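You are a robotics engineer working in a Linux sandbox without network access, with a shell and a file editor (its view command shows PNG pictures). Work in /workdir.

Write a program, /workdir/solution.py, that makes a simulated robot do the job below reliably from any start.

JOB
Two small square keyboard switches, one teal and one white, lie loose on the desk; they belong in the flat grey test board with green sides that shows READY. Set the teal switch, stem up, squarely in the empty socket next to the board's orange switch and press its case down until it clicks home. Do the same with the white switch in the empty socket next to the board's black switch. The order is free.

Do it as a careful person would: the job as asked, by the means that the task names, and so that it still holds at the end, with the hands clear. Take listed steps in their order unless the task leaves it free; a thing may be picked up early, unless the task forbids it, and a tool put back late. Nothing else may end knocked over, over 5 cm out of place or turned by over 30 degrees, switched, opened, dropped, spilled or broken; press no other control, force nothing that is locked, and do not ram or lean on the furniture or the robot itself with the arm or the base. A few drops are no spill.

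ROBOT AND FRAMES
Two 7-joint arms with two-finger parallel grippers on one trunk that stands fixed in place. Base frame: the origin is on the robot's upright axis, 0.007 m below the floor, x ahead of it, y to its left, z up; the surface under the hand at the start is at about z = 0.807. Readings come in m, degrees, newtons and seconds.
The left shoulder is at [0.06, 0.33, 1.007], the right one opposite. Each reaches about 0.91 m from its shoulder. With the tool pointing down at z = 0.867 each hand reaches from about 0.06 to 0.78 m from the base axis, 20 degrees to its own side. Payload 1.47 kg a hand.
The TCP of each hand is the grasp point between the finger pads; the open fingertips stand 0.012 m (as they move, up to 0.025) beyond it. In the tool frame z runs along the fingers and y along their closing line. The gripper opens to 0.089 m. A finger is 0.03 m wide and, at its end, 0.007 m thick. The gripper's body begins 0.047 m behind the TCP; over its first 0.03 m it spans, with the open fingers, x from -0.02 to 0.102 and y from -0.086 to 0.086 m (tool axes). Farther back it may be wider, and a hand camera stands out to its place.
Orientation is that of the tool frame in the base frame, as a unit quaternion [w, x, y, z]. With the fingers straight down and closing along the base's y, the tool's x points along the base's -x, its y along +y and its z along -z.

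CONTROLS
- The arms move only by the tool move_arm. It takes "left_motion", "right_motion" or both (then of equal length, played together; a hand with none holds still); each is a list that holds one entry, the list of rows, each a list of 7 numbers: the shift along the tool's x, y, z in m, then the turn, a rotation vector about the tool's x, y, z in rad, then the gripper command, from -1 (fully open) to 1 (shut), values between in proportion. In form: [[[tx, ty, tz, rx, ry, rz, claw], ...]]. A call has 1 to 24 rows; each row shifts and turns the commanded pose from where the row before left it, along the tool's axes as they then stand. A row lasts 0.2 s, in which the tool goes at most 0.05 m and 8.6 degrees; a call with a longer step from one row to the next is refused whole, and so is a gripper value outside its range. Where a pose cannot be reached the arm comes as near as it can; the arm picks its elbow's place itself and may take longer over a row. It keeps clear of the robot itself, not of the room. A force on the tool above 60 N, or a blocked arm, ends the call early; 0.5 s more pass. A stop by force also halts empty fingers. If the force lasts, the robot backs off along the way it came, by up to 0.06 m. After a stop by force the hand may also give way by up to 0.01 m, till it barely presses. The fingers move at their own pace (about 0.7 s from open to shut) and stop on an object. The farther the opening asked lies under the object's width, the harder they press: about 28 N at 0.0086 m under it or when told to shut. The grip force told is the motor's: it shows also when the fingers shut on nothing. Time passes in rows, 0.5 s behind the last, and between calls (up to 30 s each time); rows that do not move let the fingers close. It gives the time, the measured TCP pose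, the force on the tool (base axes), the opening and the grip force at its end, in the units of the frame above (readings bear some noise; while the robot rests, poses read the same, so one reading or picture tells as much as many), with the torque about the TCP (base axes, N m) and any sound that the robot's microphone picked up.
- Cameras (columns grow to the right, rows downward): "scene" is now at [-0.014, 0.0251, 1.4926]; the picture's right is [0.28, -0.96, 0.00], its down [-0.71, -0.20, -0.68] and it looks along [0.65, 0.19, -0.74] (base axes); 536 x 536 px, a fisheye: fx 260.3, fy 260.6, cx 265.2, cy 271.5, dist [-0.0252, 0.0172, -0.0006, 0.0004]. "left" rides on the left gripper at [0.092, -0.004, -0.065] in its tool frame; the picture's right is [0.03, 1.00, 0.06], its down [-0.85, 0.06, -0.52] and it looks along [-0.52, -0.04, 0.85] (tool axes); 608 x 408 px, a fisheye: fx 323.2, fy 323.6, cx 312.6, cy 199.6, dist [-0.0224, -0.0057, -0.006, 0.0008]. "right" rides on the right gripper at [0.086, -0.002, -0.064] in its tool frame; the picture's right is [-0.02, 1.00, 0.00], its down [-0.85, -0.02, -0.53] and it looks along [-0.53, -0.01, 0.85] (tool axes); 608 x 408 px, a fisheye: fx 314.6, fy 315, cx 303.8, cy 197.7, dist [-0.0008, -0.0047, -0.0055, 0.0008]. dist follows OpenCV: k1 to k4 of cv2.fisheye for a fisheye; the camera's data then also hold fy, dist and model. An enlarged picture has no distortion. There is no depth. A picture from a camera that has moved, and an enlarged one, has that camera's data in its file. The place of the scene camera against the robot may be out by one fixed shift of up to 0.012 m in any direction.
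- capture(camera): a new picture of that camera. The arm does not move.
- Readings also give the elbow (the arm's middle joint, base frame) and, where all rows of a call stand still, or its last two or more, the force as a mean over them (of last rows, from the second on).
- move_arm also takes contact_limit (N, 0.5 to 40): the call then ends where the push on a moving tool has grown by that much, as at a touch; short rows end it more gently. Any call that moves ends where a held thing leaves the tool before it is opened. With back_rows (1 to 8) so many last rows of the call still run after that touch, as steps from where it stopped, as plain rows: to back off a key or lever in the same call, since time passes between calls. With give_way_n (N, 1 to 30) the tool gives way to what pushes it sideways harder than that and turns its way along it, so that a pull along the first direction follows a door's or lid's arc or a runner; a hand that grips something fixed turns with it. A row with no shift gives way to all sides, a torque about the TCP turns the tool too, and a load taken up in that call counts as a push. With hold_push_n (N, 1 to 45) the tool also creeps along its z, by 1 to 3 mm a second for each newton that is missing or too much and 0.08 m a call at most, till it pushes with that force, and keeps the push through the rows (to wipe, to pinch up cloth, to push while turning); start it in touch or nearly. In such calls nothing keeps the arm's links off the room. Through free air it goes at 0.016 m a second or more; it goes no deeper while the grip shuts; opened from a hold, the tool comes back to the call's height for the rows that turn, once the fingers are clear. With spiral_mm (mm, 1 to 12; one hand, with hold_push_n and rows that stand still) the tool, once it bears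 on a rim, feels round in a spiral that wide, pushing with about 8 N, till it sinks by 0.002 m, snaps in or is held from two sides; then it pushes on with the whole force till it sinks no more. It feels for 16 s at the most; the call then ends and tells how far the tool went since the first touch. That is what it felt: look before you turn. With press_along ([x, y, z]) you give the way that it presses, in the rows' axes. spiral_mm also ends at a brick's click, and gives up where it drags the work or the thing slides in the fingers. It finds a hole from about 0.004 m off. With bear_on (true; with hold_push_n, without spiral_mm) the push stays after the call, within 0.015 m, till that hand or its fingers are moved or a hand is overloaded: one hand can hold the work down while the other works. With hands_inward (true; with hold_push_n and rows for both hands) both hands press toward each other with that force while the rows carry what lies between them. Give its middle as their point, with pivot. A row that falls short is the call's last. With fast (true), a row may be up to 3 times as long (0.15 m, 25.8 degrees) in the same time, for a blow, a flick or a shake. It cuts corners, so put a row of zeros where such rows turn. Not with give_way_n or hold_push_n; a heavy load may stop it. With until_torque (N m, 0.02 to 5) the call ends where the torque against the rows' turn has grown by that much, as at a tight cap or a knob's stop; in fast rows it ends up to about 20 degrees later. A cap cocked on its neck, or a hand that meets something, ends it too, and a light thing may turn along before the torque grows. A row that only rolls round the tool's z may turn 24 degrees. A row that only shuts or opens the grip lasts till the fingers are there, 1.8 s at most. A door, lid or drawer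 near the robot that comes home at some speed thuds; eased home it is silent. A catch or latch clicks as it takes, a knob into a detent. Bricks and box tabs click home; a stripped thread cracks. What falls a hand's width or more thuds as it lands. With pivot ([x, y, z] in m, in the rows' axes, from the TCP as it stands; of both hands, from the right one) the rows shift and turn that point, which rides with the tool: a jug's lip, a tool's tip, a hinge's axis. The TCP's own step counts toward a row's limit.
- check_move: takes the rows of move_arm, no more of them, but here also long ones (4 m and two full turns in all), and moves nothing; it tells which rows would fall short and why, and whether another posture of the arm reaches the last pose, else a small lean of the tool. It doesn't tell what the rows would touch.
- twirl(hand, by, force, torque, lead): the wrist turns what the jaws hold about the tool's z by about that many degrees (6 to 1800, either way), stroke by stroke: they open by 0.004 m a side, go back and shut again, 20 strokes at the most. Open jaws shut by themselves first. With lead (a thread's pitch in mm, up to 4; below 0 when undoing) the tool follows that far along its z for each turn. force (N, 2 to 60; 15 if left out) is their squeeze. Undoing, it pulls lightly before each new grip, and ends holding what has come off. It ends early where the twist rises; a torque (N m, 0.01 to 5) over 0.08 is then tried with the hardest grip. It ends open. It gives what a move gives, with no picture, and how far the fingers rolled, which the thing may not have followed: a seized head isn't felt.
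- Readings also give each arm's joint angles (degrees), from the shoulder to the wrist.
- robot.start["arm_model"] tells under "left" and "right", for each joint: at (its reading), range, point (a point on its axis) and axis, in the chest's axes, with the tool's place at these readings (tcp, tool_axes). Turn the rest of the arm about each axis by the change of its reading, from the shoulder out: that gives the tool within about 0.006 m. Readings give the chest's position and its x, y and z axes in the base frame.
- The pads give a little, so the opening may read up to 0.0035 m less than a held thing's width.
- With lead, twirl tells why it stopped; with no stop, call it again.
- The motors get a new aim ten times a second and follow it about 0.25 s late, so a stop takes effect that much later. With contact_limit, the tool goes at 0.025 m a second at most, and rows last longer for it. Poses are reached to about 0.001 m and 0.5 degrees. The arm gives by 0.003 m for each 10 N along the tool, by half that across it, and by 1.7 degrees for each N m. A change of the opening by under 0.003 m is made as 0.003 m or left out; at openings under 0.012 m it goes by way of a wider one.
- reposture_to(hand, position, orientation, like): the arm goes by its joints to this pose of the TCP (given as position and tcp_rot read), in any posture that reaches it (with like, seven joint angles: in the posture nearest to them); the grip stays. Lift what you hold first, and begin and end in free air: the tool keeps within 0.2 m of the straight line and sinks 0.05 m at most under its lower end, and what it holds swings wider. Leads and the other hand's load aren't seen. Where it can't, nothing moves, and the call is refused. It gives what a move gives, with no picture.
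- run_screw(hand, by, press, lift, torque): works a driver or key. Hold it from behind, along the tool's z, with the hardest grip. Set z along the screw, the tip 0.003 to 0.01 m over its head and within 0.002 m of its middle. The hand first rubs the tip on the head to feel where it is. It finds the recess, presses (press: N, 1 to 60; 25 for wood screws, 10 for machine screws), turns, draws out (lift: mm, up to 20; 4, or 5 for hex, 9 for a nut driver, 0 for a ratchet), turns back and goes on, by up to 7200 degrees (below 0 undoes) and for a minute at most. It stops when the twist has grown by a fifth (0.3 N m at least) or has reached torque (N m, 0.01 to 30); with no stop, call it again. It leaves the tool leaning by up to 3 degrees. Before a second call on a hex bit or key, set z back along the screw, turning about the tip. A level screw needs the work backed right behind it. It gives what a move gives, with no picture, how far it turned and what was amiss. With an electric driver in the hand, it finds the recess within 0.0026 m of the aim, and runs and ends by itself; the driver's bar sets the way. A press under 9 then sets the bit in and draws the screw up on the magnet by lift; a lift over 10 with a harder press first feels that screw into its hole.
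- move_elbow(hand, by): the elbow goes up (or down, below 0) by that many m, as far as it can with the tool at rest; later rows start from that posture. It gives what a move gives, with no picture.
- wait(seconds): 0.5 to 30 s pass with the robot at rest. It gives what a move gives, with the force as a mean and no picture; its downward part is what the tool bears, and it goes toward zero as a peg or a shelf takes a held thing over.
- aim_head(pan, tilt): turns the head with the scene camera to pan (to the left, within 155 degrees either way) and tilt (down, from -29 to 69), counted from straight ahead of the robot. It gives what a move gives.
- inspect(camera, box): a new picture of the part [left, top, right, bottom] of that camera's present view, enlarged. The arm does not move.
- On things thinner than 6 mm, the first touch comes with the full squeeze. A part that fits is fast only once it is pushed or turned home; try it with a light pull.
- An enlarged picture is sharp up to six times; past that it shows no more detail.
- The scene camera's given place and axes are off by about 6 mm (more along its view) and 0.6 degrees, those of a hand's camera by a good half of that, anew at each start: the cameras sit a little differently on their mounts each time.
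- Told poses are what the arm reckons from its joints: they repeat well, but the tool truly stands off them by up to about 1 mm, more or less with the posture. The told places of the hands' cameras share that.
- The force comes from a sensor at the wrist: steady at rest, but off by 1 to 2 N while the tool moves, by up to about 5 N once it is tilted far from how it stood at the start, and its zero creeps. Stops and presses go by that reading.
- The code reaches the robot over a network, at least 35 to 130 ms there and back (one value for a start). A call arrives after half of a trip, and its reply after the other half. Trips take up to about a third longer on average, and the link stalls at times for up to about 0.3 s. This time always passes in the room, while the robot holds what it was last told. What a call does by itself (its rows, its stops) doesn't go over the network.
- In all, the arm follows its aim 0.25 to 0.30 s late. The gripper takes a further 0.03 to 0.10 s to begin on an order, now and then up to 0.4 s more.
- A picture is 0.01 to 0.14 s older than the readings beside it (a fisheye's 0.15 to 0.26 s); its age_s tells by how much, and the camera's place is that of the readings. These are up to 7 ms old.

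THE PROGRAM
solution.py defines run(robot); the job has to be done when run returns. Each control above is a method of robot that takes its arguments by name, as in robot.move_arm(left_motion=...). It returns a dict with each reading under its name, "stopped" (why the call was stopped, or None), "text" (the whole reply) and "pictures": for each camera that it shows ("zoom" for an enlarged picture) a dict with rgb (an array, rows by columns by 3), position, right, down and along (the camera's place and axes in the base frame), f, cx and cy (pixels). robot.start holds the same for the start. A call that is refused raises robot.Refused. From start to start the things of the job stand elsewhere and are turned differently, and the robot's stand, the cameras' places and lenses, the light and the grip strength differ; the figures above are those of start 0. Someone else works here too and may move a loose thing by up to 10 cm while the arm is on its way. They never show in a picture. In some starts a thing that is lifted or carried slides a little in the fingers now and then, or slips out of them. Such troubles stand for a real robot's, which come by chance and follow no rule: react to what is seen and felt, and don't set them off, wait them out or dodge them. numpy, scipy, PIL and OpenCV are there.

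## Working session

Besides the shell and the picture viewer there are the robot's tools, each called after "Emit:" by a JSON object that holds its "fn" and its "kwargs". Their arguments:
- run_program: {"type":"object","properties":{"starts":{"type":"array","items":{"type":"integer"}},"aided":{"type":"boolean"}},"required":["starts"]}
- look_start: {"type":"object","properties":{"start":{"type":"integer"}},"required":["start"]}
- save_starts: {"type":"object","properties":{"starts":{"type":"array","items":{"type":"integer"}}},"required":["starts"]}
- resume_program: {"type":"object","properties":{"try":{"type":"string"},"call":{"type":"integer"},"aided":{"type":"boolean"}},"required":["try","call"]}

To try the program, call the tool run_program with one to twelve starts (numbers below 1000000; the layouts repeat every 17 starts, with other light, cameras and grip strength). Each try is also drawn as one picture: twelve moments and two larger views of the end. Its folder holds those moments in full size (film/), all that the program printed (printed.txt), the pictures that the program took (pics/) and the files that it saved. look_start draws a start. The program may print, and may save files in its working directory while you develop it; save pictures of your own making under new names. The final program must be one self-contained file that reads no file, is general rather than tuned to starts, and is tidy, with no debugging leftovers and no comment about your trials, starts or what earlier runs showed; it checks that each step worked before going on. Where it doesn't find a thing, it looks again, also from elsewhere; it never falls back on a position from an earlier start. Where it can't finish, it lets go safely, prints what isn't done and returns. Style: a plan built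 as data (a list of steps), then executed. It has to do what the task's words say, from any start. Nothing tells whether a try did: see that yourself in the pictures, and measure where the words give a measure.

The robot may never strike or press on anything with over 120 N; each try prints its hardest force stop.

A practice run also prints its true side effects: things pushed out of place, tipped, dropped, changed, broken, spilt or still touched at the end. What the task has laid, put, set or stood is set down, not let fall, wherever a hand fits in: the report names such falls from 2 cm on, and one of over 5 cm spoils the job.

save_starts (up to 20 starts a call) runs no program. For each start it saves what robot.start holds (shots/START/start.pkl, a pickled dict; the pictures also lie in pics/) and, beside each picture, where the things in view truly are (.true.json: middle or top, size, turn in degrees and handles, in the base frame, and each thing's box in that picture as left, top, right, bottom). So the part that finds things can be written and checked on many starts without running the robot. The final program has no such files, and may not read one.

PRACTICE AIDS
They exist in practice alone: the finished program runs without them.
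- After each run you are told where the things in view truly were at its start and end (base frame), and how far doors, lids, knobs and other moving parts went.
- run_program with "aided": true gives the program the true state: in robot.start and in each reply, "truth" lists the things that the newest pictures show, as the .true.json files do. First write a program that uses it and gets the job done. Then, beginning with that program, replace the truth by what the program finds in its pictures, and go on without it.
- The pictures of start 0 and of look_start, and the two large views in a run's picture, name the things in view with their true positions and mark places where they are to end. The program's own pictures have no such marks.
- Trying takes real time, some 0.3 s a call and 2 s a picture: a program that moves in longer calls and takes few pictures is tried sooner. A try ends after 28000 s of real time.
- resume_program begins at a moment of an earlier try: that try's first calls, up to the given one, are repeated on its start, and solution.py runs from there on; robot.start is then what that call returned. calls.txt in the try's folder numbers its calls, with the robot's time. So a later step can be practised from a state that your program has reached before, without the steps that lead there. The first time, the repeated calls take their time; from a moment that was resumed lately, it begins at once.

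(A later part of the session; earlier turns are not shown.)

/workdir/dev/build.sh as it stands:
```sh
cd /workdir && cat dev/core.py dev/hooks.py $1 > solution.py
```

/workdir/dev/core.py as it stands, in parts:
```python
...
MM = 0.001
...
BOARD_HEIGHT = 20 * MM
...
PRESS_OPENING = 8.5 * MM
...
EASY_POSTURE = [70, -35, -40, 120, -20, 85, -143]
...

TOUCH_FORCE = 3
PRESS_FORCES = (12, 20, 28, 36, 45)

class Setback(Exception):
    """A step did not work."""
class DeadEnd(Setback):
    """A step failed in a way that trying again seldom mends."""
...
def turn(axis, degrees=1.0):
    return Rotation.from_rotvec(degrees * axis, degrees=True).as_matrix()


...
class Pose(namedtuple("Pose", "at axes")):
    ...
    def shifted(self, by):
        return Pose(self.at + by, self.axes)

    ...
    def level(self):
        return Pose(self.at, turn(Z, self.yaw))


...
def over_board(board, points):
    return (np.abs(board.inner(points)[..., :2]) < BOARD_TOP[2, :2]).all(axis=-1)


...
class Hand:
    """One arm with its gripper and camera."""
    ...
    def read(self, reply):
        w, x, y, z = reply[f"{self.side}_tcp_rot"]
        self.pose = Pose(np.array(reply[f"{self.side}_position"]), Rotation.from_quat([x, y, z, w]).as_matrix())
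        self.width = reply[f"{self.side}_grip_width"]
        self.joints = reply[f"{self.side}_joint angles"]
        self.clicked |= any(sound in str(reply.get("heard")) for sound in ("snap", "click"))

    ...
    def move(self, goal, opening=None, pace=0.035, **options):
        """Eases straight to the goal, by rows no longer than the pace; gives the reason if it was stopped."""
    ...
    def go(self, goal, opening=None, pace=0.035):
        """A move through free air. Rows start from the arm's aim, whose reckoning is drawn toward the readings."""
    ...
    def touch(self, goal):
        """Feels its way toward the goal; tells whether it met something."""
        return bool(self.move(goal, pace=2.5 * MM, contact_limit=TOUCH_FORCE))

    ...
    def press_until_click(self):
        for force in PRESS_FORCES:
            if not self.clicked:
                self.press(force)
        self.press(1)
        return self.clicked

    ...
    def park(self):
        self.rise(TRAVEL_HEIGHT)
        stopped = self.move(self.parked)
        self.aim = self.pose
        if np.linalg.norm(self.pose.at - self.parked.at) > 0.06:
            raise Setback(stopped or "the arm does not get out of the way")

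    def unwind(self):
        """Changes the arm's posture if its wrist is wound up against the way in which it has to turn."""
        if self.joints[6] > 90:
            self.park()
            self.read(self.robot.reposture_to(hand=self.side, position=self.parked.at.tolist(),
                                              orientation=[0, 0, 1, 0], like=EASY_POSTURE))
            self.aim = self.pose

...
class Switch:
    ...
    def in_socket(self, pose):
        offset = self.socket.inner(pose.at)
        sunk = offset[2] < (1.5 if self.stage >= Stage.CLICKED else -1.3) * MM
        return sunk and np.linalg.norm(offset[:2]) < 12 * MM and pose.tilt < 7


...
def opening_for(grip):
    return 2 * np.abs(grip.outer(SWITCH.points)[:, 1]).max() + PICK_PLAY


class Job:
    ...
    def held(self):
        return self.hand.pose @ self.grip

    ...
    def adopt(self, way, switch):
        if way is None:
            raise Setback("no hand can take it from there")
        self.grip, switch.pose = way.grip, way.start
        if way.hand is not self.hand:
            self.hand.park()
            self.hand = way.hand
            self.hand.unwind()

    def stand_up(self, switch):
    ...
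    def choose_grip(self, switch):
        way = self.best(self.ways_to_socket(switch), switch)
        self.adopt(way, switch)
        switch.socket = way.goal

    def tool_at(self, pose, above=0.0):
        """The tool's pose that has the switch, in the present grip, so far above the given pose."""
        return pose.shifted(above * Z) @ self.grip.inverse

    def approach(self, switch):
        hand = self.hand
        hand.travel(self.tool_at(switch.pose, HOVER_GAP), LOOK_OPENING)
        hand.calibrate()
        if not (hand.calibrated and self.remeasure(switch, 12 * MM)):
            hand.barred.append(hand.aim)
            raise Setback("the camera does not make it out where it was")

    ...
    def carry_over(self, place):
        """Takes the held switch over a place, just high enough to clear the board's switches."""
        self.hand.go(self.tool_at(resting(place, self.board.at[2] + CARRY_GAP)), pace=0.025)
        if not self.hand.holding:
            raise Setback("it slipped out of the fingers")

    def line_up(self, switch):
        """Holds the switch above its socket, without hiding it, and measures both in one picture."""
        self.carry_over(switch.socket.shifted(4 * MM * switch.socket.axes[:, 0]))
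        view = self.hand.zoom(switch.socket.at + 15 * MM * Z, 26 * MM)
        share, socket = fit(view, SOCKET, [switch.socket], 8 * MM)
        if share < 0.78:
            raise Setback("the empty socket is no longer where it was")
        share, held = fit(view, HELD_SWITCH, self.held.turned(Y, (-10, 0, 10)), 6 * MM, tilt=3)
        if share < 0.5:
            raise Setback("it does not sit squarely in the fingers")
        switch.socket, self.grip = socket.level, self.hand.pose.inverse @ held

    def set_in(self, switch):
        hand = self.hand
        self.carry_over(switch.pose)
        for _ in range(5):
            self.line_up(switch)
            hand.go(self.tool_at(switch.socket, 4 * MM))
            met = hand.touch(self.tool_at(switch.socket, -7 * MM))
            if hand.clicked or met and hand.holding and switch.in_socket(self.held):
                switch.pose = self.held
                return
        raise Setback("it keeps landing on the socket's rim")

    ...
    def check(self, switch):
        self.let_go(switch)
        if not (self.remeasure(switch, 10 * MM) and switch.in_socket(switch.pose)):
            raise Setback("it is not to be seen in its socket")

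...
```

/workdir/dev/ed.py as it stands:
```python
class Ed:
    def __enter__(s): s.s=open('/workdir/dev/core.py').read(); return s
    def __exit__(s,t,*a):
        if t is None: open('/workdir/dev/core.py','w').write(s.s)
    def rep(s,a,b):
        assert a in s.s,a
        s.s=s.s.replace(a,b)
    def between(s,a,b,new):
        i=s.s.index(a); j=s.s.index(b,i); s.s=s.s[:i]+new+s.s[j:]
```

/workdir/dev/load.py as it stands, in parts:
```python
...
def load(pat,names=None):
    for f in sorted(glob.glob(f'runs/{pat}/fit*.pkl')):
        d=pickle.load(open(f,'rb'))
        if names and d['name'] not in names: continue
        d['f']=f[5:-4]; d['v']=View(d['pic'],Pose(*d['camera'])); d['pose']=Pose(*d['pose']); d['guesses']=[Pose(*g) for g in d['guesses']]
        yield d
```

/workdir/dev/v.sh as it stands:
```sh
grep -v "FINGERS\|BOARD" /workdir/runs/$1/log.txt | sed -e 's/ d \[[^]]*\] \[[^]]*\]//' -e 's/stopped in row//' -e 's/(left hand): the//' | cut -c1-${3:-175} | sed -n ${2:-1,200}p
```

View /workdir/dev/a.png

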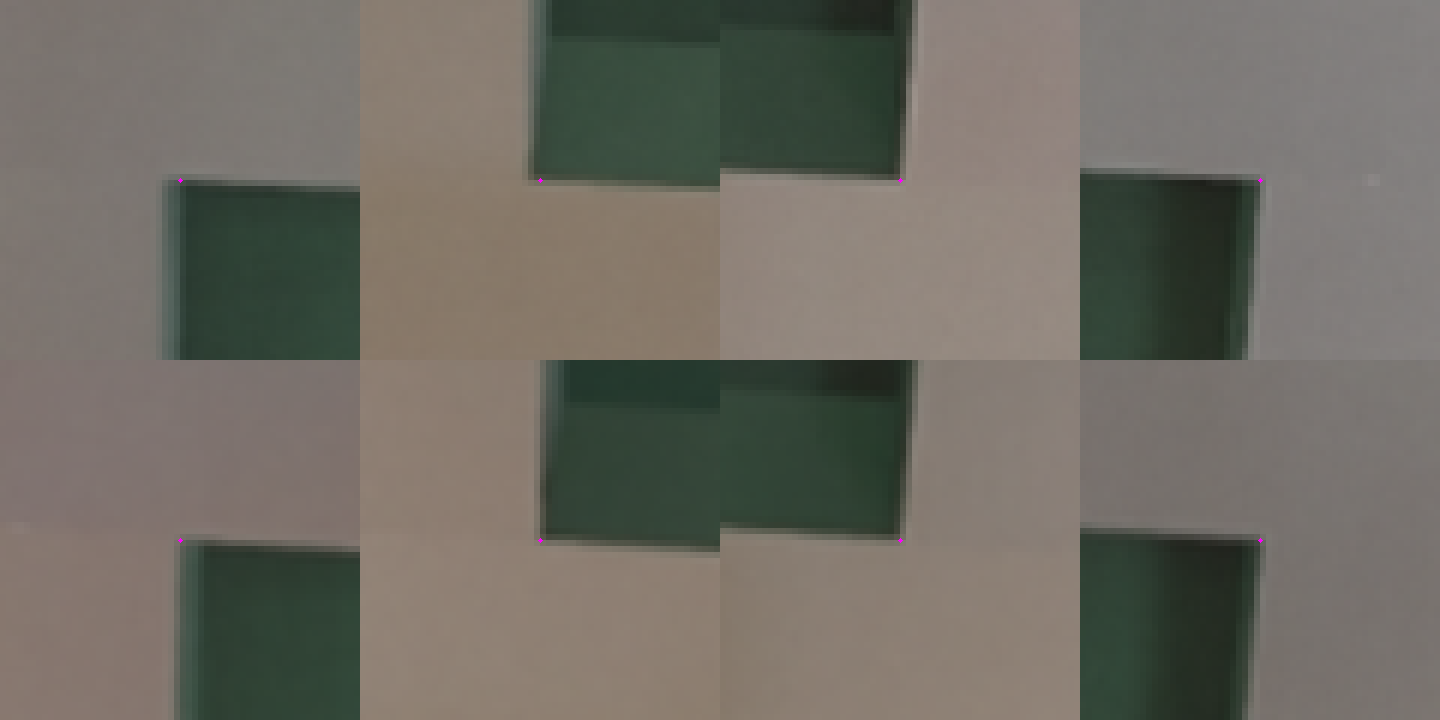

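```bash
cd /workdir/dev && cat > e25.py <<'E'
from ed import Ed
with Ed() as e:
    e.rep('''        """Changes the arm's posture if its wrist is wound up against the way in which it has to turn."""
        if self.joints[6] > 90:''','''        """Changes the arm's posture if its shoulder or wrist is wound up against the way in which it has to turn."""
        if self.joints[0] > 115 or self.joints[6] > 90:''')
    e.rep('''            self.hand = way.hand
            self.hand.unwind()
''','''            self.hand = way.hand
        self.hand.unwind()
''')
    e.rep('''    def line_up(self, switch):
        """Holds the switch above its socket, without hiding it, and measures both in one picture."""
''','''    def line_up(self, switch, heights):
        """Measures the held switch and its socket in one picture; other heights of the rim steady its depth."""
''')
    e.rep('''        switch.socket, self.grip = socket.level, self.hand.pose.inverse @ held
''','''        sight = socket.at - view.camera.at
        switch.socket = socket.level.shifted((np.median([socket.at[2], *heights]) - socket.at[2]) * sight / sight[2])
        self.grip = self.hand.pose.inverse @ held
''')
    e.rep('''        self.carry_over(switch.pose)
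        for _ in range(5):
            self.line_up(switch)
            hand.go(self.tool_at(switch.socket, 4 * MM))
            met = hand.touch(self.tool_at(switch.socket, -7 * MM))
            if hand.clicked or met and hand.holding and switch.in_socket(self.held):
                switch.pose = self.held
                return
''','''        heights = [self.board.at[2], switch.pose.at[2] + BOARD_HEIGHT * (not over_board(self.board, switch.pose.at))]
        self.carry_over(switch.pose)
        for nudge in NUDGES:
            self.line_up(switch, heights)
            goal = switch.socket.shifted(switch.socket.axes @ nudge)
            hand.go(self.tool_at(goal, 4 * MM))
            met = hand.touch(self.tool_at(goal, -7 * MM))
            if hand.clicked or met and hand.holding and switch.in_socket(self.held):
                switch.pose = self.held
                return
            heights.append(self.held.at[2])
''')
    e.rep('''TOUCH_FORCE = 3
''','''NUDGES = 0.8 * MM * np.array([0 * X, 0 * X, -X - Y, X + Y, Y - X, X - Y])
TOUCH_FORCE = 3
''')
E
python3 e25.py && cd .. && sh dev/build.sh && awk 'length>120' dev/core.py; grep -c "fit" runs/021_start13/log.txt; sh dev/v.sh 021_start13 1,36 150
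```

```text
33
STEP make room
    1 r 15  4.3 [0.2802, -0.3297, 1.0774] F [0.3, 0.3, -0.5] w 0.0889 0.0 J [-123, 64, 152, 136, -25, 103, -142]  
STEP find the board
    2 l 14  7.8 [0.529, -0.1, 1.0201] F [-0.2, -0.3, -0.5] w 0.0343 0.0 J [54, 37, -20, 58, 12, 87, -118]  
STEP find the teal switch
    9 l 8  14.4 [0.47, 0.0504, 1.0191] F [-0.2, -0.4, 0.0] w 0.0343 0.1 J [56, 4, -22, 104, 1, 72, -122]  
  fit2 SWITCH 0.26 at [ 471.3 -143.2  808.9] yaw 3.0 tilt 7.0 err [-51.5 -17.9  -8. ] yaw 38.0 truetilt 0
  fit3 SWITCH 0.53 at [ 466.6 -122.4  817.4] yaw -178.8 tilt 103.6 err [-63.4   3.4  -9.5] yaw 36.2 truetilt 0
  fit4 SWITCH 0.53 at [ 470.1 -129.4  803.6] yaw 153.0 tilt 103.6 err [-59.9  -3.7 -23.3] yaw 8.0 truetilt 0
  fit5 SWITCH 0.36 at [575.7 -62.6 800. ] yaw 56.1 tilt 4.5 err [ 31.1  29.9 -16.8] yaw 1.1 truetilt 0
  fit6 SWITCH 0.41 at [581.1 -66.1 796. ] yaw 143.7 tilt 16.2 err [ 34.4  28.4 -21.2] yaw -1.3 truetilt 0
  fit7 SWITCH 0.37 at [575.8 -62.  809.6] yaw -126.5 tilt 152.5 err [ 33.   27.9 -22.7] yaw -1.5 truetilt 0
  fit8 SWITCH 0.36 at [ 505.7 -166.5  797.2] yaw 53.1 tilt 5.5 err [-15.6 -40.4 -19.6] yaw -1.9 truetilt 0
  fit9 SWITCH 0.39 at [ 501.  -159.5  817.1] yaw -33.5 tilt 152.8 err [-17.7 -35.4 -15.2] yaw 1.5 truetilt 0
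  fit10 SWITCH 0.36 at [ 501.2 -159.7  816.6] yaw -122.8 tilt 137.6 err [-17.2 -37.9 -14.4] yaw 2.2 truetilt 0
  fit11 SWITCH 0.70 at [626.2  92.5 802. ] yaw 1.9 tilt 0.7 err [0.2 0.4 2.2] yaw -0.1 truetilt 0
  fit12 SWITCH 0.34 at [628.4  92.3 803.5] yaw 179.2 tilt 16.1 err [0.2 0.1 3.4] yaw -2.8 truetilt 0
  fit13 SWITCH 0.37 at [623.5  90.4 811.6] yaw 5.6 tilt 130.8 err [ 3.1  1.1 -1.8] yaw 3.6 truetilt 0
  fit14 SWITCH 0.36 at [441.4 220.6 816.9] yaw 19.0 tilt 8.3 err [-184.6  127.4   17.1] yaw 17.0 truetilt 0
  fit15 SWITCH 0.35 at [438.7 214.3 833.4] yaw 1.9 tilt 147.2 err [-182.9  122.6   18.5] yaw -0.1 truetilt 0
  fit16 SWITCH 0.43 at [444.7 224.5 817.5] yaw 12.0 tilt 143.1 err [-181.2  137.4    2.9] yaw 10.0 truetilt 0
    22 l 15  81.4 [0.5206, 0.1507, 1.0198] F [-0.2, -0.5, 0.0] w 0.0343 0.1 J [48, 4, -28, 104, 2, 73, -60]  
  fit17 SWITCH 0.84 at [740.   97.9 799.9] yaw 6.2 tilt 0.6 err [-2.   0.8  0.1] yaw 0.2 truetilt 0
  fit18 SWITCH 0.85 at [624.5  93.3 801.1] yaw 1.6 tilt 0.4 err [-1.5  1.3  1.3] yaw -0.4 truetilt 0
STEP stand the teal switch up
STEP choose a grip on the teal switch
  WAY left cost 169 effort 169 from [740.2  97.6 832.1] yaw 6 tilt 172 to [ 500.4 -158.4  851.4] yaw 55 tilt 172; switch tilt 1 -> 0
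STEP go to the teal switch
    29 l 19  89.8 [0.7399, 0.0969, 0.9095] F [-0.1, -0.4, -0.1] w 0.0343 0.1 J [26, 53, -13, 50, 7, 71, -157]  
    30 l 4  91.3 [0.7405, 0.0978, 0.8711] F [0.0, 0.0, 0.0] w 0.0343 0.1 J [28, 54, -15, 55, 9, 66, -158]  
  fit20 SWITCH 0.95 at [741.9  96.9 799.8] yaw 6.2 tilt 0.4 err [-0.2 -0.2  0. ] yaw 0.2 truetilt 0
STEP pick up the teal switch
    36 l 4  96.4 [0.7421, 0.0965, 0.852] F [-0.1, 0.0, -0.1] w 0.0245 0.1 J [28, 54, -15, 58, 9, 61, -158]  
    37 l 13 CL 99.6 [0.7419, 0.0964, 0.832] F [0.1, -0.4, 0.2] w 0.0245 0.0 J [28, 55, -14, 60, 9, 59, -158]  
  fit21 SWITCH 0.91 at [741.6  96.6 799.9] yaw 6.2 tilt 0.4 err [-0.5 -0.4  0.1] yaw 0.2 truetilt 0
    40 l 1  102.0 [0.7419, 0.0964, 0.8321] F [0.0, -0.6, 0.2] w 0.0147 28.0 J [28, 55, -14, 60, 9, 59, -158]  
```

```bash
cd /workdir && python3 - <<'E'
import pickle,glob
for f in sorted(glob.glob('shots/*/start.pkl'),key=lambda f:int(f.split('/')[1])):
    d=pickle.load(open(f,'rb')); print(f.split('/')[1],[round(j) for j in d['left_joint angles']],[round(j) for j in d['right_joint angles']])
print([ (j['range']) for j in d['arm_model']['left']['joints']] if 'joints' in d['arm_model']['left'] else d['arm_model']['left'])
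E
```

```text
0 [89, -55, -59, 124, -44, 91, -136] [42, -13, -4, 114, -1, 79, -141]
1 [70, -34, -39, 120, -21, 88, -143] [65, -14, -35, 117, -8, 75, -147]
2 [-106, -23, 86, 105, 24, 78, 155] [54, -18, -15, 116, -5, 81, -140]
3 [64, -40, -35, 121, -21, 93, -146] [48, -15, -9, 116, -2, 79, -141]
4 [87, -51, -71, 111, -47, 91, -155] [37, -10, 2, 104, 0, 86, -141]
5 [30, -25, -12, 127, -5, 78, -159] [29, -2, 4, 108, 0, 75, -148]
6 [44, -26, -22, 124, -10, 80, -154] [26, -3, 5, 115, 0, 68, -149]
7 [67, -43, -36, 122, -24, 94, -143] [57, -10, -28, 120, -5, 69, -149]
8 [69, -36, -40, 126, -22, 84, -143] [96, -33, -54, 113, -27, 88, -133]
9 [85, -51, -43, 120, -33, 100, -132] [52, -16, -13, 116, -4, 80, -140]
10 [-64, -20, 53, 115, 17, 78, 164] [44, -8, -16, 120, -2, 68, -150]
11 [71, -31, -40, 121, -19, 84, -143] [66, -14, -36, 116, -8, 75, -147]
12 [71, -31, -41, 122, -20, 83, -143] [65, -13, -34, 115, -8, 76, -147]
13 [52, -16, -25, 117, -7, 78, -150] [-56, 28, 77, 98, -28, 77, -154]
14 [71, -30, -42, 124, -20, 79, -143] [96, -31, -64, 117, -28, 79, -139]
15 [69, -40, -47, 128, -28, 82, -146] [65, -14, -35, 112, -8, 80, -147]
16 [45, -32, -24, 125, -13, 85, -154] [28, 1, 6, 109, 0, 71, -146]
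17 [-71, -19, 47, 110, 14, 83, 153] [27, -4, 4, 113, 0, 71, -149]
18 [71, -29, -41, 123, -19, 80, -143] [53, -20, -16, 116, -5, 83, -141]
19 [-64, -40, 46, 126, 28, 85, 152] [48, -16, -10, 114, -3, 82, -141]
20 [-72, -20, 58, 116, 17, 75, 160] [45, -8, -16, 119, -2, 69, -150]
21 [52, -41, -28, 122, -18, 94, -152] [45, -14, -6, 112, -2, 82, -141]
22 [91, -52, -60, 123, -44, 90, -136] [50, -17, -12, 113, -4, 83, -141]
23 [46, -29, -24, 125, -11, 82, -154] [44, -14, -6, 113, -1, 80, -141]
24 [70, -32, -42, 127, -21, 79, -143] [65, -12, -34, 114, -7, 76, -147]
25 [72, -27, -44, 127, -19, 75, -143] [66, -21, -38, 123, -13, 75, -146]
26 [45, -28, -23, 124, -11, 83, -154] [26, -4, 5, 112, 0, 71, -149]
27 [97, -47, -71, 112, -44, 88, -144] [41, -8, -12, 115, -2, 73, -150]
28 [69, -37, -41, 128, -23, 82, -142] [92, -37, -52, 118, -29, 88, -132]
29 [76, -15, -48, 113, -11, 77, -149] [91, -38, -50, 115, -29, 91, -133]
30 [72, -26, -55, 124, -22, 73, -152] [45, -8, -16, 115, -2, 73, -150]
31 [89, -44, -61, 121, -37, 85, -140] [66, -20, -38, 124, -13, 73, -146]
32 [92, -49, -56, 113, -39, 98, -138] [42, -15, -4, 114, -1, 81, -142]
33 [66, -50, -35, 124, -27, 99, -142] [28, 4, 8, 108, 0, 69, -144]
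1002 [-79, -32, 67, 119, 30, 76, 156] [40, -11, 0, 112, 0, 79, -140]
2004 [-60, -36, 50, 130, 28, 77, 156] [27, -5, 4, 110, 0, 75, -150]
30013 [71, -28, -43, 113, -19, 89, -148] [65, -18, -35, 114, -10, 81, -147]
{'at': [71.13, -28.12, -43.42, 112.66, -18.92, 88.61, -148.23], 'range': [[-175.0, 175.0], [-116.0, 118.0], [-175.0, 175.0], [-3.0, 181.0], [-175.0, 175.0], [-95.0, 178.0], [-175.0, 175.0]], 'point': [[0.06, 0.33, 0.0], [0.06, 0.33, 0.0], [0.0153, 0.4607, 0.2584], [0.0604, 0.4405, 0.2764], [0.3662, 0.2808, 0.3415], [0.3662, 0.2808, 0.3415], [0.4309, 0.2408, 0.2445]], 'axis': [[0.0, 0.0, -1.0], [0.9463, 0.3233, 0.0], [0.1524, -0.446, -0.882], [0.4913, 0.8085, -0.324], [-0.8501, 0.5261, 0.0239], [0.5262, 0.8503, 0.0003], [-0.0005, 0.0, 1.0]], 'slides': [False, False, False, False, False, False, False], 'tcp': [0.431, 0.2408, 0.0947], 'tool_axes': [[-1.0, -0.0003, -0.0005], [-0.0003, 1.0, 0.0], [0.0005, 0.0, -1.0]]}
```

```bash
cd /workdir/dev && cat > e26.py <<'E'
from ed import Ed
with Ed() as e:
    e.rep('''        """Changes the arm's posture if its shoulder or wrist is wound up against the way in which it has to turn."""
        if self.joints[0] > 115 or self.joints[6] > 90:
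            self.park()
            self.read(self.robot.reposture_to(hand=self.side, position=self.parked.at.tolist(),
                                              orientation=[0, 0, 1, 0], like=EASY_POSTURE))
''','''        """Changes the arm's posture, where it can, if its shoulder or wrist is wound up toward its end."""
        if not 0 < self.joints[0] < 115 or self.joints[6] > 90:
            self.park()
            with suppress(self.robot.Refused):
                self.read(self.robot.reposture_to(hand=self.side, position=self.parked.at.tolist(),
                                                  orientation=[0, 0, 1, 0], like=EASY_POSTURE))
''')
    e.rep('from collections import namedtuple\n','from collections import namedtuple\nfrom contextlib import suppress\n')
E
python3 e26.py && cat > x4.py <<'E'

_puc = Hand.press_until_click
def _press_until_click(self):
    if self.opening == 0: return self.clicked
    return _puc(self)
Hand.press_until_click = _press_until_click
E
cd .. && sh dev/build.sh dev/x4.py
```

```text
(no output)
```

Emit:
{"fn": "run_program", "kwargs": {"starts": [13,35], "aided": true}}

```text
start 13: the program ran to its end; ended at 396 s after 186 calls; force stops 0; side effects: none; picture: runs/022_start13/film.png
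truly, at the start (base frame, m): hot-swap board middle [0.546, -0.118, 0.81], turned 55.0 degrees; hot-swap switch middle [0.522, -0.126, 0.825], turned 55.0 degrees; computer glass door middle [0.739, -0.45, 0.925], turned to 0.0 degrees (shut 0.0, open 100.0); hot-swap switch middle [0.545, -0.093, 0.825], turned 55.0 degrees; hot-swap board test button middle [0.6, -0.083, 0.822], slid to -0.0 (shut 0.0, open 0.002); desk standing height button middle [0.469, -0.201, 0.737], slid to -0.0 (shut 0.0, open 0.002); desk sitting height button middle [0.468, -0.172, 0.737], slid to -0.0 (shut 0.0, open 0.002); desk down button middle [0.467, -0.143, 0.737], slid to -0.0 (shut 0.0, open 0.002); desk up button middle [0.466, -0.114, 0.737], slid to -0.0 (shut 0.0, open 0.002); hot-swap switch middle [0.626, 0.092, 0.808], turned -88.0 degrees; computer power button middle [0.745, -0.592, 1.06], slid to -0.0 (shut 0.0, open 0.002); hot-swap switch middle [0.742, 0.097, 0.808], turned -84.0 degrees
truly, at the end (base frame, m): hot-swap board middle [0.534, -0.122, 0.811], turned 56.0 degrees; hot-swap switch middle [0.488, -0.163, 0.825], turned -35.0 degrees; hot-swap switch middle [0.51, -0.13, 0.825], turned 56.0 degrees; desk standing height button middle [0.469, -0.201, 0.738], slid to -0.0 (shut 0.0, open 0.002); desk sitting height button middle [0.468, -0.172, 0.738], slid to -0.0 (shut 0.0, open 0.002); hot-swap switch middle [0.533, -0.097, 0.825], turned 56.0 degrees; desk down button middle [0.467, -0.143, 0.738], slid to -0.0 (shut 0.0, open 0.002); desk up button middle [0.466, -0.114, 0.738], slid to -0.0 (shut 0.0, open 0.002)
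truly, parts that move: computer glass door turns from 0 (shut) to 100 (open) degrees: 0 at the start, 0 to 0 on the way, 0 at the end; hot-swap board test button slides from 0 (shut) to 2 (open) mm: -0 at the start, -0 to -0 on the way, -0 at the end; desk standing height button slides from 0 (shut) to 2 (open) mm: -0 at the start, -0 to -0 on the way, -0 at the end; desk sitting height button slides from 0 (shut) to 2 (open) mm: -0 at the start, -0 to -0 on the way, -0 at the end; desk down button slides from 0 (shut) to 2 (open) mm: -0 at the start, -0 to -0 on the way, -0 at the end; desk up button slides from 0 (shut) to 2 (open) mm: -0 at the start, -0 to -0 on the way, -0 at the end; computer power button slides from 0 (shut) to 2 (open) mm: -0 at the start, -0 to -0 on the way, -0 at the end; mouse scroll wheel turns from 0 (shut) to 360 (open) degrees: 0 at the start, 0 to 0 on the way, 0 at the end
Could not press the teal switch home: it did not click
Could not release and check the teal switch: it is not to be seen in its socket
Done: seating the teal switch next to the orange one.
Done: seating the white switch next to the black one.
time 395.7 fits 78

start 35: the program ran to its end; ended at 285 s after 192 calls; force stops 0; side effects: none; picture: runs/022_start35/film.png
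truly, at the start (base frame, m): hot-swap board middle [0.431, -0.06, 0.805], turned -71.0 degrees; hot-swap board test button middle [0.427, -0.125, 0.817], slid to -0.0 (shut 0.0, open 0.002); hot-swap switch middle [0.452, -0.074, 0.82], turned -71.0 degrees; hot-swap switch middle [0.439, -0.036, 0.82], turned -71.0 degrees; hot-swap switch middle [0.526, 0.121, 0.803], turned -90.0 degrees; desk standing height button middle [0.381, -0.19, 0.732], slid to -0.0 (shut 0.0, open 0.002); desk sitting height button middle [0.378, -0.161, 0.732], slid to -0.0 (shut 0.0, open 0.002); desk down button middle [0.376, -0.132, 0.732], slid to -0.0 (shut 0.0, open 0.002); desk up button middle [0.373, -0.103, 0.732], slid to -0.0 (shut 0.0, open 0.002); hot-swap switch middle [0.636, 0.139, 0.803], turned -82.0 degrees; computer glass door middle [0.666, -0.422, 0.92], turned to 0.0 degrees (shut 0.0, open 100.0); mouse middle [0.661, 0.351, 0.818], turned -97.0 degrees; mouse scroll wheel middle [0.69, 0.341, 0.825], turned to -0.0 degrees (shut 0.0, open 360.0); desk keyboard second control key middle [0.638, 0.496, 0.825], slid to -0.0 (shut 0.0, open 0.004); desk keyboard menu key middle [0.635, 0.52, 0.825], slid to -0.0 (shut 0.0, open 0.004); desk keyboard second shift key middle [0.655, 0.513, 0.824], slid to -0.0 (shut 0.0, open 0.004)
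truly, at the end (base frame, m): hot-swap board middle [0.432, -0.06, 0.805], turned -71.0 degrees; hot-swap board test button middle [0.428, -0.125, 0.817], slid to -0.0 (shut 0.0, open 0.002); desk standing height button middle [0.381, -0.19, 0.732], slid to -0.0 (shut 0.0, open 0.002); hot-swap switch middle [0.466, -0.112, 0.82], turned -72.0 degrees; hot-swap switch middle [0.453, -0.075, 0.82], turned -71.0 degrees; desk down button middle [0.376, -0.132, 0.732], slid to -0.0 (shut 0.0, open 0.002); hot-swap switch middle [0.44, -0.037, 0.82], turned -71.0 degrees; desk up button middle [0.373, -0.103, 0.732], slid to -0.0 (shut 0.0, open 0.002); computer glass door middle [0.666, -0.422, 0.92], turned to 0.0 degrees (shut 0.0, open 100.0); hot-swap switch middle [0.427, 0.001, 0.82], turned 20.0 degrees
truly, parts that move: hot-swap board test button slides from 0 (shut) to 2 (open) mm: -0 at the start, -0 to -0 on the way, -0 at the end; desk standing height button slides from 0 (shut) to 2 (open) mm: -0 at the start, -0 to -0 on the way, -0 at the end; desk sitting height button slides from 0 (shut) to 2 (open) mm: -0 at the start, -0 to -0 on the way, -0 at the end; desk down button slides from 0 (shut) to 2 (open) mm: -0 at the start, -0 to -0 on the way, -0 at the end; desk up button slides from 0 (shut) to 2 (open) mm: -0 at the start, -0 to -0 on the way, -0 at the end; computer glass door turns from 0 (shut) to 100 (open) degrees: 0 at the start, 0 to 0 on the way, 0 at the end; mouse scroll wheel turns from 0 (shut) to 360 (open) degrees: -0 at the start, -0 to -0 on the way, -0 at the end; desk keyboard second control key slides from 0 (shut) to 4 (open) mm: -0 at the start, -0 to -0 on the way, -0 at the end
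Could not set the teal switch in its socket: it slipped out of the fingers
Could not stand the teal switch up: it slipped out of the fingers
Done: seating the teal switch next to the orange one.
Done: seating the white switch next to the black one.
time 285.0 fits 48
```

```bash
cd /workdir && sh dev/v.sh 022_start13 1,1000 250 | sed -e 's/J \[[^]]*\]//' | cut -c1-150 | awk '/STEP set/{p=1} /STEP find the b/{p=0} p||/WAY|SETBACK/'
```

```text
  WAY left cost 169 effort 169 from [740.3  97.9 831.8] yaw 6 tilt 172 to [ 500.4 -158.4  851.1] yaw 55 tilt 172; switch tilt 1 -> 0
STEP set the teal switch in its socket
    39 l 4  103.0 [0.7429, 0.0963, 0.8708] F [0.3, -0.5, 0.0] w 0.0147 27.7   
    40 l 22  108.1 [0.5029, -0.1542, 0.8706] F [0.0, -0.6, 0.3] w 0.0147 28.0   
  fit22 SOCKET 1.00 at [ 499.2 -158.5  819.7] yaw 55.3 tilt 0.4 err [-0.1  0.  -0.3] yaw 0.3
  fit23 HELD_SWITCH 0.94 at [ 502.4 -154.9  838.4] yaw 55.2 tilt 0.3 err [-0.7  0.1 -0.4] yaw 0.2 truetilt 0
    44 l 4  111.9 [0.4994, -0.1573, 0.8543] F [-0.1, -0.6, 0.0] w 0.0147 27.4   
    45 l 7 CL 113.6 [0.4993, -0.1576, 0.8495] F [0.1, -0.8, 0.2] w 0.0147 27.9   6  force on the tool changed by as much as was asked; the c 
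STEP press the teal switch home
    46 l 1  114.7 [0.4993, -0.1576, 0.8494] F [0.0, -0.6, 0.1] w 0.0241 0.1   
    47 l 4  116.1 [0.4994, -0.1583, 0.8846] F [0.0, -0.5, 0.0] w 0.0241 0.1   
  fit24 SWITCH 0.88 at [ 499.  -157.7  817.4] yaw 55.2 tilt 0.5 err [-0.1  0.2 -0.4] yaw 0.2 truetilt 0
    51 l 4  120.0 [0.4987, -0.1572, 0.8654] F [0.1, -0.7, 0.1] w 0.008 0.1   
    52 l 11 CL 122.2 [0.4993, -0.1574, 0.8566] F [-0.2, -0.9, 1.0] w 0.008 0.5   8  force on the tool changed by as much as was asked; the c 
    53 l 8  124.4 [0.4992, -0.159, 0.8552] F [-3.3, 0.9, 11.8] w 0.0084 0.2   
    54 l 8  126.7 [0.4996, -0.1595, 0.8549] F [-4.8, 2.9, 19.8] w 0.0088 2.3   
    55 l 8  128.9 [0.5006, -0.1605, 0.8543] F [-5.8, 4.2, 26.8] w 0.0056 8.6   
    56 l 8  131.2 [0.5009, -0.1606, 0.8542] F [-6.7, 5.2, 34.6] w 0.0056 7.7   
    57 l 8  133.4 [0.5013, -0.1608, 0.8543] F [-9.5, 8.6, 45.0] w 0.0056 8.1   
    58 l 8  135.7 [0.4958, -0.155, 0.856] F [0.7, -2.1, 2.1] w 0.0038 6.4   
SETBACK press the teal switch home it did not click
    59 l 4  137.1 [0.4959, -0.154, 0.8828] F [0.0, -0.6, -0.1] w 0.0038 5.6   
  WAY left cost 62 effort 62 from [ 495.9 -152.1  849. ] yaw 59 tilt 180 to [ 496.6 -152.6  850.2] yaw 53 tilt 180; switch tilt 0 -> 0
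STEP set the teal switch in its socket
    92 l 4  229.2 [0.4961, -0.1521, 0.8713] F [0.3, -0.6, 0.0] w 0.0147 27.9   
    93 l 2  230.3 [0.4991, -0.1489, 0.8707] F [-0.2, -0.7, -0.1] w 0.0147 27.5   
  fit45 SOCKET 1.00 at [ 495.7 -152.7  819.9] yaw 53.1 tilt 0.5 err [ 0.8  0.2 -0.1] yaw 0.1
  fit46 HELD_SWITCH 0.86 at [ 498.6 -149.4  840.3] yaw 53.6 tilt 0.3 err [-0.4 -0.4 -0.5] yaw -0.4 truetilt 0
    96 l 4  233.1 [0.496, -0.1521, 0.8538] F [0.1, -0.6, 0.1] w 0.0147 28.0   
    97 l 7 CL 234.8 [0.4965, -0.1523, 0.8484] F [0.0, -0.6, 0.5] w 0.0147 27.4   6  force on the tool changed by as much as was asked; the c 
STEP press the teal switch home
    98 l 1  235.9 [0.4965, -0.1522, 0.8483] F [0.0, -0.4, 0.0] w 0.0241 0.1   
    99 l 4  237.3 [0.4964, -0.1526, 0.8851] F [0.2, -0.3, -0.1] w 0.0241 0.1   
  fit47 SWITCH 0.91 at [ 496.3 -152.6  817.7] yaw 53.1 tilt 0.5 err [ 0.3  0.4 -0.1] yaw 0.1 truetilt 0
    103 l 4  241.2 [0.4971, -0.1519, 0.8633] F [0.5, -0.5, -0.1] w 0.008 0.0   
    104 l 10 CL 243.3 [0.4969, -0.1524, 0.8552] F [0.1, -0.2, 0.8] w 0.008 0.1   8  force on the tool changed by as much as was asked; the c 
    105 l 8  245.5 [0.4977, -0.1535, 0.8551] F [-2.5, 1.9, 11.9] w 0.0084 0.7   
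    106 l 8  247.8 [0.4981, -0.1539, 0.855] F [-4.4, 4.3, 19.8] w 0.0088 2.1   
    107 l 8  250.6 [0.4985, -0.1543, 0.854] F [-5.2, 4.8, 26.4] w 0.0056 7.0   snap
    108 l 8  252.8 [0.4953, -0.1511, 0.8543] F [0.8, -2.5, 2.5] w 0.0038 5.8   
STEP release and check the teal switch
    109 l 4  254.3 [0.4952, -0.1503, 0.8843] F [0.1, -0.5, -2.3] w 0.0038 6.0   
  fit48 SWITCH 0.22 at [ 492.1 -147.   815. ] yaw 53.3 tilt 1.9 err [ -1.9   5.3 -30.8] yaw 0.3 truetilt 12
SETBACK release and check the teal switch it is not to be seen in its socket
  WAY left cost 60 effort 60 from [ 488.4 -162.6  849.4] yaw 55 tilt 179 to [ 489.2 -162.7  849.7] yaw 55 tilt 180; switch tilt 1 -> 0
  WAY left cost 54 effort 54 from [626.6  92.7 832.2] yaw 1 tilt 179 to [557.7 -64.4 850.6] yaw 55 tilt 180; switch tilt 1 -> 0
STEP set the white switch in its socket
    165 l 4  362.6 [0.6275, 0.0917, 0.8717] F [-0.1, -0.7, -0.1] w 0.0147 28.1   
    166 l 11  365.4 [0.56, -0.0606, 0.8711] F [-0.1, -0.6, -0.1] w 0.0147 27.8   
  fit74 SOCKET 1.00 at [555.9 -64.6 820.1] yaw 55.4 tilt 0.5 err [-0.3  0.6  0.1] yaw 0.4
  fit75 HELD_SWITCH 0.77 at [559.7 -60.9 840.8] yaw 55.3 tilt 0.2 err [-0.3  0.2  0. ] yaw 0.3 truetilt 0
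    169 l 4  368.2 [0.5559, -0.0638, 0.8539] F [-0.2, -0.7, 0.0] w 0.0147 28.1   
    170 l 7 CL 370.0 [0.5565, -0.0644, 0.8483] F [-0.1, -0.5, 0.8] w 0.0147 28.2   6  force on the tool changed by as much as was asked; the c 
STEP press the white switch home
    171 l 1  371.1 [0.5565, -0.0644, 0.8482] F [0.0, -0.5, 0.2] w 0.0248 0.0   
    172 l 4  372.5 [0.5565, -0.0643, 0.885] F [-0.2, -0.5, -0.1] w 0.0248 0.1   
  fit76 SWITCH 0.82 at [556.3 -64.6 818.2] yaw 55.2 tilt 0.3 err [0.3 0.3 0.4] yaw 0.2 truetilt 0
    176 l 4  376.4 [0.5566, -0.0643, 0.8641] F [-0.3, -0.6, 0.3] w 0.008 0.1   
    177 l 10 CL 378.4 [0.5569, -0.0647, 0.8555] F [-0.3, -0.6, 0.8] w 0.008 0.0   7  force on the tool changed by as much as was asked; the c 
    178 l 8  380.7 [0.5574, -0.0652, 0.8552] F [-1.6, 0.8, 10.7] w 0.008 0.3   
    179 l 8  382.9 [0.558, -0.0654, 0.854] F [-5.7, 3.7, 20.5] w 0.0088 1.2   snap
    180 l 8  385.2 [0.5555, -0.0632, 0.8544] F [0.1, -0.8, 1.2] w 0.008 0.2   
STEP release and check the white switch
    181 l 4  386.6 [0.5554, -0.0635, 0.8855] F [-0.2, -0.8, 0.0] w 0.008 0.1   
  fit77 SWITCH 0.90 at [554.8 -63.5 817.1] yaw 56.0 tilt 0.5 err [-0.3  0.5  0.3] yaw 0.0 truetilt 0
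STEP take the hand away
    185 l 4  390.4 [0.5552, -0.0635, 0.91] F [-0.2, -0.6, 0.0] w 0.008 0.2   
    186 l 23  395.7 [0.2802, 0.3291, 1.0795] F [-0.1, -0.9, 0.2] w 0.008 0.0   
```

```bash
cd /workdir && sh dev/v.sh 022_start35 1,1000 250 | sed -e 's/J \[[^]]*\]//' | cut -c1-150 | awk '/STEP set|STEP stand/{p=1} /STEP find the b|STEP go/{p=0} p||/WAY|SETBACK/'
```

```text
STEP stand the teal switch up
STEP choose a grip on the teal switch
  WAY left cost 23 effort 23 from [637.6 138.6 827.6] yaw 8 tilt 179 to [427.6   1.9 845.7] yaw 19 tilt 180; switch tilt 1 -> 0
STEP set the teal switch in its socket
    26 l 4  31.1 [0.6366, 0.1386, 0.8659] F [0.0, 0.3, -0.5] w 0.0148 28.2   
    27 l 16  33.5 [0.5133, 0.057, 0.8653] F [0.1, 0.4, -0.4] w 0.0 23.2   10  held thing left the tool; the commanded pose is now the 
SETBACK set the teal switch in its socket it slipped out of the fingers
    28 l 1  34.7 [0.5136, 0.0573, 0.8656] F [-0.1, 0.3, -0.5] w 0.0248 0.1   
    29 l 3  35.9 [0.5131, 0.0575, 0.8795] F [0.0, 0.2, -0.5] w 0.0248 0.1   
STEP stand the teal switch up
  WAY left cost 180 effort 180 from [569.9  88.8 828.9] yaw 15 tilt 180 to [637.8 138.7 826.6] yaw 100 tilt 180; switch tilt 89 -> 89
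    45 l 7  56.4 [0.5695, 0.0889, 0.909] F [0.0, 0.1, -0.6] w 0.034 0.1   
    46 l 4  57.8 [0.5694, 0.0888, 0.8687] F [0.0, 0.0, -0.4] w 0.034 0.0   
  fit13 SWITCH 0.94 at [561.   85.7 802.8] yaw 14.8 tilt 89.0 err [-0.1 -0.2 -0.1] yaw -0.2 truetilt 90
    52 l 4  62.8 [0.5684, 0.088, 0.8463] F [0.3, 0.0, -0.5] w 0.0239 0.0   
    53 l 13 CL 66.1 [0.5686, 0.0881, 0.8263] F [0.1, 0.2, -0.5] w 0.0239 0.1   
  fit14 SWITCH 0.93 at [560.4  85.6 802.5] yaw 15.0 tilt 89.0 err [-0.6 -0.3 -0.3] yaw -0.0 truetilt 90
    56 l 1  68.4 [0.5686, 0.088, 0.8265] F [0.2, 0.2, -0.4] w 0.0148 27.9   
    57 l 4  69.7 [0.5684, 0.0879, 0.867] F [0.2, 0.1, -0.4] w 0.0 22.8   4  held thing left the tool; the commanded pose is now the  
SETBACK stand the teal switch up it slipped out of the fingers
    58 l 1  70.8 [0.5684, 0.0879, 0.8669] F [0.2, 0.1, -0.4] w 0.0239 0.0   
    59 l 3  72.0 [0.5684, 0.0882, 0.8802] F [0.1, 0.1, -0.4] w 0.0239 0.0   
STEP stand the teal switch up
  WAY left cost 181 effort 181 from [564.7  89.3 828.2] yaw 27 tilt 180 to [637.8 138.7 826.5] yaw 100 tilt 180; switch tilt 89 -> 89
    75 l 6  112.7 [0.5643, 0.0896, 0.9096] F [0.2, 0.1, -0.4] w 0.034 0.0   
    76 l 4  114.1 [0.5651, 0.0893, 0.8682] F [0.4, 0.2, -0.3] w 0.034 0.0   
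  fit24 SWITCH 0.96 at [555.9  84.9 802.7] yaw 26.6 tilt 88.9 err [ 0.2  0.6 -0.1] yaw -0.4 truetilt 90
    82 l 4  119.2 [0.5627, 0.0881, 0.8465] F [0.4, 0.0, -0.3] w 0.0239 0.0   
    83 l 13 CL 122.4 [0.5631, 0.0886, 0.8266] F [0.2, 0.0, -0.3] w 0.0239 0.1   
  fit25 SWITCH 0.97 at [555.4  84.6 802.3] yaw 26.6 tilt 88.9 err [-0.3  0.2 -0.6] yaw -0.4 truetilt 90
    87 l 1  125.8 [0.5632, 0.0885, 0.8268] F [0.3, 0.0, -0.3] w 0.0153 28.2   
    88 l 4  127.2 [0.5634, 0.0879, 0.8679] F [0.3, 0.1, -0.6] w 0.0153 27.3   
    89 l 15  130.9 [0.6372, 0.1397, 0.8678] F [0.3, 0.1, -0.4] w 0.0153 27.4   
    90 l 24 CL 136.3 [0.6379, 0.1398, 0.8269] F [-0.3, 0.3, 2.3] w 0.0148 28.1   
    91 l 5 CL 137.5 [0.6379, 0.1397, 0.827] F [0.6, 0.0, 0.1] w 0.0148 27.9   3  force on the tool changed by as much as was asked; the c 
    92 l 1  138.7 [0.6379, 0.1398, 0.8269] F [0.3, -0.1, -0.2] w 0.0239 0.0   
    93 l 5  140.3 [0.6375, 0.1402, 0.8795] F [0.3, -0.2, -0.5] w 0.0239 0.0   
  fit26 SWITCH 0.29 at [636.1 148.8 788.3] yaw 9.8 tilt 2.6 err [-1.8 10.2 -6.5] yaw -0.2 truetilt 90
  fit27 SWITCH 1.00 at [639.2 131.9 802.8] yaw 99.5 tilt 88.9 err [-0.2  1.   0. ] yaw -0.5 truetilt 90
  WAY left cost 57 effort 57 from [635.1 157.  820.3] yaw 99 tilt 125 to [639.4 129.6 828.1] yaw 100 tilt 170; switch tilt 89 -> 24
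    97 l 4  152.6 [0.6372, 0.1395, 0.9103] F [0.4, 0.1, -0.7] w 0.0239 0.1   
    98 l 11  155.4 [0.6353, 0.157, 0.9097] F [0.6, 0.0, -0.7] w 0.034 0.0   
    99 l 4  156.8 [0.6355, 0.1569, 0.8598] F [0.7, 0.3, -0.5] w 0.034 0.0   
  fit29 SWITCH 0.95 at [639.1 131.6 802.7] yaw 99.3 tilt 89.1 err [-0.2  0.7 -0.2] yaw -0.7 truetilt 90
    104 l 4  160.8 [0.6359, 0.1566, 0.8395] F [0.6, 0.1, -0.4] w 0.0239 0.1   
    105 l 13 CL 164.1 [0.6354, 0.1571, 0.8216] F [0.5, 0.1, 0.0] w 0.0239 0.1   13  force on the tool changed by as much as was asked; the  
  fit30 SWITCH 0.92 at [639.2 131.4 802.2] yaw 99.5 tilt 88.9 err [-0.1  0.5 -0.6] yaw -0.5 truetilt 90
    108 l 1  166.4 [0.6355, 0.1571, 0.8217] F [0.5, 0.3, -0.4] w 0.0148 28.1   
    109 l 4  167.9 [0.6351, 0.1576, 0.8619] F [0.7, 0.0, -0.6] w 0.0148 28.0   
    110 l 13  171.1 [0.6407, 0.128, 0.8699] F [0.3, 0.3, -0.5] w 0.0148 28.2   
    111 l 24 CL 176.7 [0.6401, 0.1282, 0.8303] F [0.5, 0.2, -0.1] w 0.0148 28.2   24  force on the tool changed by as much as was asked; the  
    112 l 1  177.7 [0.64, 0.1282, 0.8302] F [0.3, 0.2, -0.4] w 0.0248 0.0   
    113 l 4  179.2 [0.64, 0.1284, 0.88] F [0.1, 0.2, -0.7] w 0.0248 0.0   
  fit31 SWITCH 0.98 at [639.  134.9 795.2] yaw 9.8 tilt 0.9 err [-0.   0.8  0.4] yaw -0.2 truetilt 0
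STEP choose a grip on the teal switch
  WAY left cost 21 effort 21 from [639.  134.4 825.6] yaw 10 tilt 179 to [428.5   2.8 845.8] yaw 19 tilt 180; switch tilt 1 -> 0
STEP set the teal switch in its socket
    130 l 4  200.9 [0.6405, 0.1333, 0.8661] F [0.1, 0.3, -0.7] w 0.0148 28.0   
    131 l 16  204.8 [0.4337, 0.0046, 0.8659] F [0.3, 0.3, -0.6] w 0.0148 27.8   
  fit35 SOCKET 0.97 at [426.9   2.3 814.2] yaw 18.8 tilt 1.9 err [ 1.3  0.6 -0.8] yaw -0.2
  fit36 HELD_SWITCH 0.93 at [432.5   4.4 835. ] yaw 18.9 tilt 0.5 err [-0.4  0.4  0.2] yaw -0.1 truetilt 1
    134 l 4  207.5 [0.4277, 0.0027, 0.8498] F [0.2, 0.3, -0.6] w 0.0148 27.9   
    135 l 7 CL 209.3 [0.4279, 0.0018, 0.8438] F [0.3, 0.6, -0.1] w 0.0148 28.2   6  force on the tool changed by as much as was asked; the c 
STEP press the teal switch home
    136 l 1  210.3 [0.4279, 0.0018, 0.8438] F [0.2, 0.4, -0.7] w 0.0239 0.0   
    137 l 4  211.8 [0.4281, 0.0025, 0.8796] F [0.5, 0.1, -0.2] w 0.0239 0.0   
  fit37 SWITCH 0.95 at [427.9   2.  812.7] yaw 18.7 tilt 1.3 err [ 0.7  0.9 -0.1] yaw -0.3 truetilt 0
    141 l 4  215.6 [0.4284, 0.0019, 0.8592] F [0.3, 0.2, -0.6] w 0.008 0.1   
    142 l 10 CL 217.7 [0.4285, 0.0016, 0.8502] F [0.2, 0.5, 0.1] w 0.008 0.0   8  force on the tool changed by as much as was asked; the c 
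    143 l 8  219.9 [0.429, 0.001, 0.8488] F [-1.6, 3.2, 11.7] w 0.0084 0.7   snap
    144 l 8  222.2 [0.4268, 0.0021, 0.8491] F [0.1, 0.5, 1.9] w 0.008 0.0   
STEP release and check the teal switch
    145 l 4  223.6 [0.4279, 0.0023, 0.8795] F [0.1, 0.5, -0.6] w 0.008 0.1   
  fit38 SWITCH 0.86 at [427.9   2.  811.8] yaw 19.6 tilt 1.0 err [ 0.7 -0.  -0. ] yaw -0.4 truetilt 0
STEP stand the white switch up
STEP choose a grip on the white switch
  WAY left cost 32 effort 32 from [528.7 122.1 827.1] yaw -1 tilt 179 to [ 468.6 -110.6  845.6] yaw 18 tilt 180; switch tilt 1 -> 0
STEP set the white switch in its socket
    172 l 4  253.2 [0.5261, 0.1198, 0.8658] F [0.4, 0.5, -0.5] w 0.0148 28.2   
    173 l 15  256.9 [0.4738, -0.1093, 0.8665] F [0.4, 0.5, -0.5] w 0.0148 27.9   
  fit44 SOCKET 0.98 at [ 465.7 -111.7  815. ] yaw 18.4 tilt 1.2 err [0.9 0.7 0. ] yaw 0.4
  fit45 HELD_SWITCH 0.95 at [ 473.1 -109.6  836.5] yaw 18.9 tilt 1.0 err [ 0.2  0.5 -0.3] yaw -0.1 truetilt 2
    176 l 4  259.6 [0.466, -0.112, 0.8491] F [0.3, 0.6, -0.3] w 0.0148 28.5   
    177 l 7 CL 261.5 [0.4661, -0.112, 0.8428] F [-0.2, 0.4, 0.0] w 0.0148 28.0   6  force on the tool changed by as much as was asked; the c 
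STEP press the white switch home
    178 l 1  262.5 [0.4661, -0.112, 0.8427] F [0.2, 0.5, -0.6] w 0.0239 0.0   
    179 l 4  264.0 [0.4665, -0.1115, 0.8802] F [0.3, 0.4, -0.5] w 0.0239 0.0   
  fit46 SWITCH 0.94 at [ 466.5 -111.9  813.3] yaw 18.4 tilt 0.8 err [0.4 0.  0.5] yaw 0.4 truetilt 0
    183 l 4  267.8 [0.4668, -0.1115, 0.8583] F [0.4, 0.5, -0.3] w 0.008 0.0   
    184 l 10 CL 270.0 [0.4664, -0.1121, 0.8502] F [0.1, 0.6, 0.3] w 0.008 0.2   8  force on the tool changed by as much as was asked; the c 
    185 l 8  272.2 [0.4664, -0.1124, 0.8491] F [-2.0, 2.3, 11.3] w 0.0084 0.1   snap
    186 l 8  274.5 [0.4654, -0.111, 0.8492] F [0.4, 0.5, 2.2] w 0.008 0.1   
STEP release and check the white switch
    187 l 4  275.9 [0.4655, -0.111, 0.8801] F [0.3, 0.6, -0.4] w 0.008 0.0   
  fit47 SWITCH 0.85 at [ 466.5 -112.   812. ] yaw 18.5 tilt 1.0 err [ 0.4 -0.1  0.2] yaw 0.5 truetilt 0
STEP take the hand away
    191 l 4  279.7 [0.4656, -0.1116, 0.9094] F [0.2, 0.5, -0.5] w 0.008 0.1   
    192 l 23  285.0 [0.2791, 0.3284, 1.0794] F [0.3, 0.4, -0.5] w 0.008 0.0   
```

```bash
cd /workdir/dev && cat > e27.py <<'E'
from ed import Ed
with Ed() as e:
    e.rep('''        hand = self.hand
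        if not hand.press_until_click():
            self.check(switch)
            hand.go(self.tool_at(switch.pose, 16 * MM), PRESS_OPENING)
            if not (hand.touch(self.tool_at(switch.pose)) and hand.press_until_click()):
                raise DeadEnd("it did not click")
''','''        if self.hand.press_until_click():
            return
        self.check(switch)
        self.choose_grip(switch)
        self.approach(switch)
        self.hand.go(self.tool_at(switch.pose, 16 * MM), PRESS_OPENING)
        if not (self.hand.touch(self.tool_at(switch.pose)) and self.hand.press_until_click()):
            raise DeadEnd("it did not click")
''')
    e.rep('''            switch.pose = self.held
            hand.move(hand.aim, opening_for(self.grip))
''','''            switch.pose = self.held
        if hand.opening <= PRESS_OPENING:
            hand.move(hand.aim, opening_for(self.grip))
''')
    e.rep('''        self.grip = hand.pose.inverse @ switch.pose
        hand.clicked = False
''','''        self.grip = hand.pose.inverse @ switch.pose
''')
    e.rep('''            raise Setback("the camera does not make it out where it was")
''','''            raise Setback("the camera does not make it out where it was")
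        hand.clicked = False
''')
E
python3 e27.py; cd .. && sh dev/build.sh dev/x4.py
```

```text
(no output)
```

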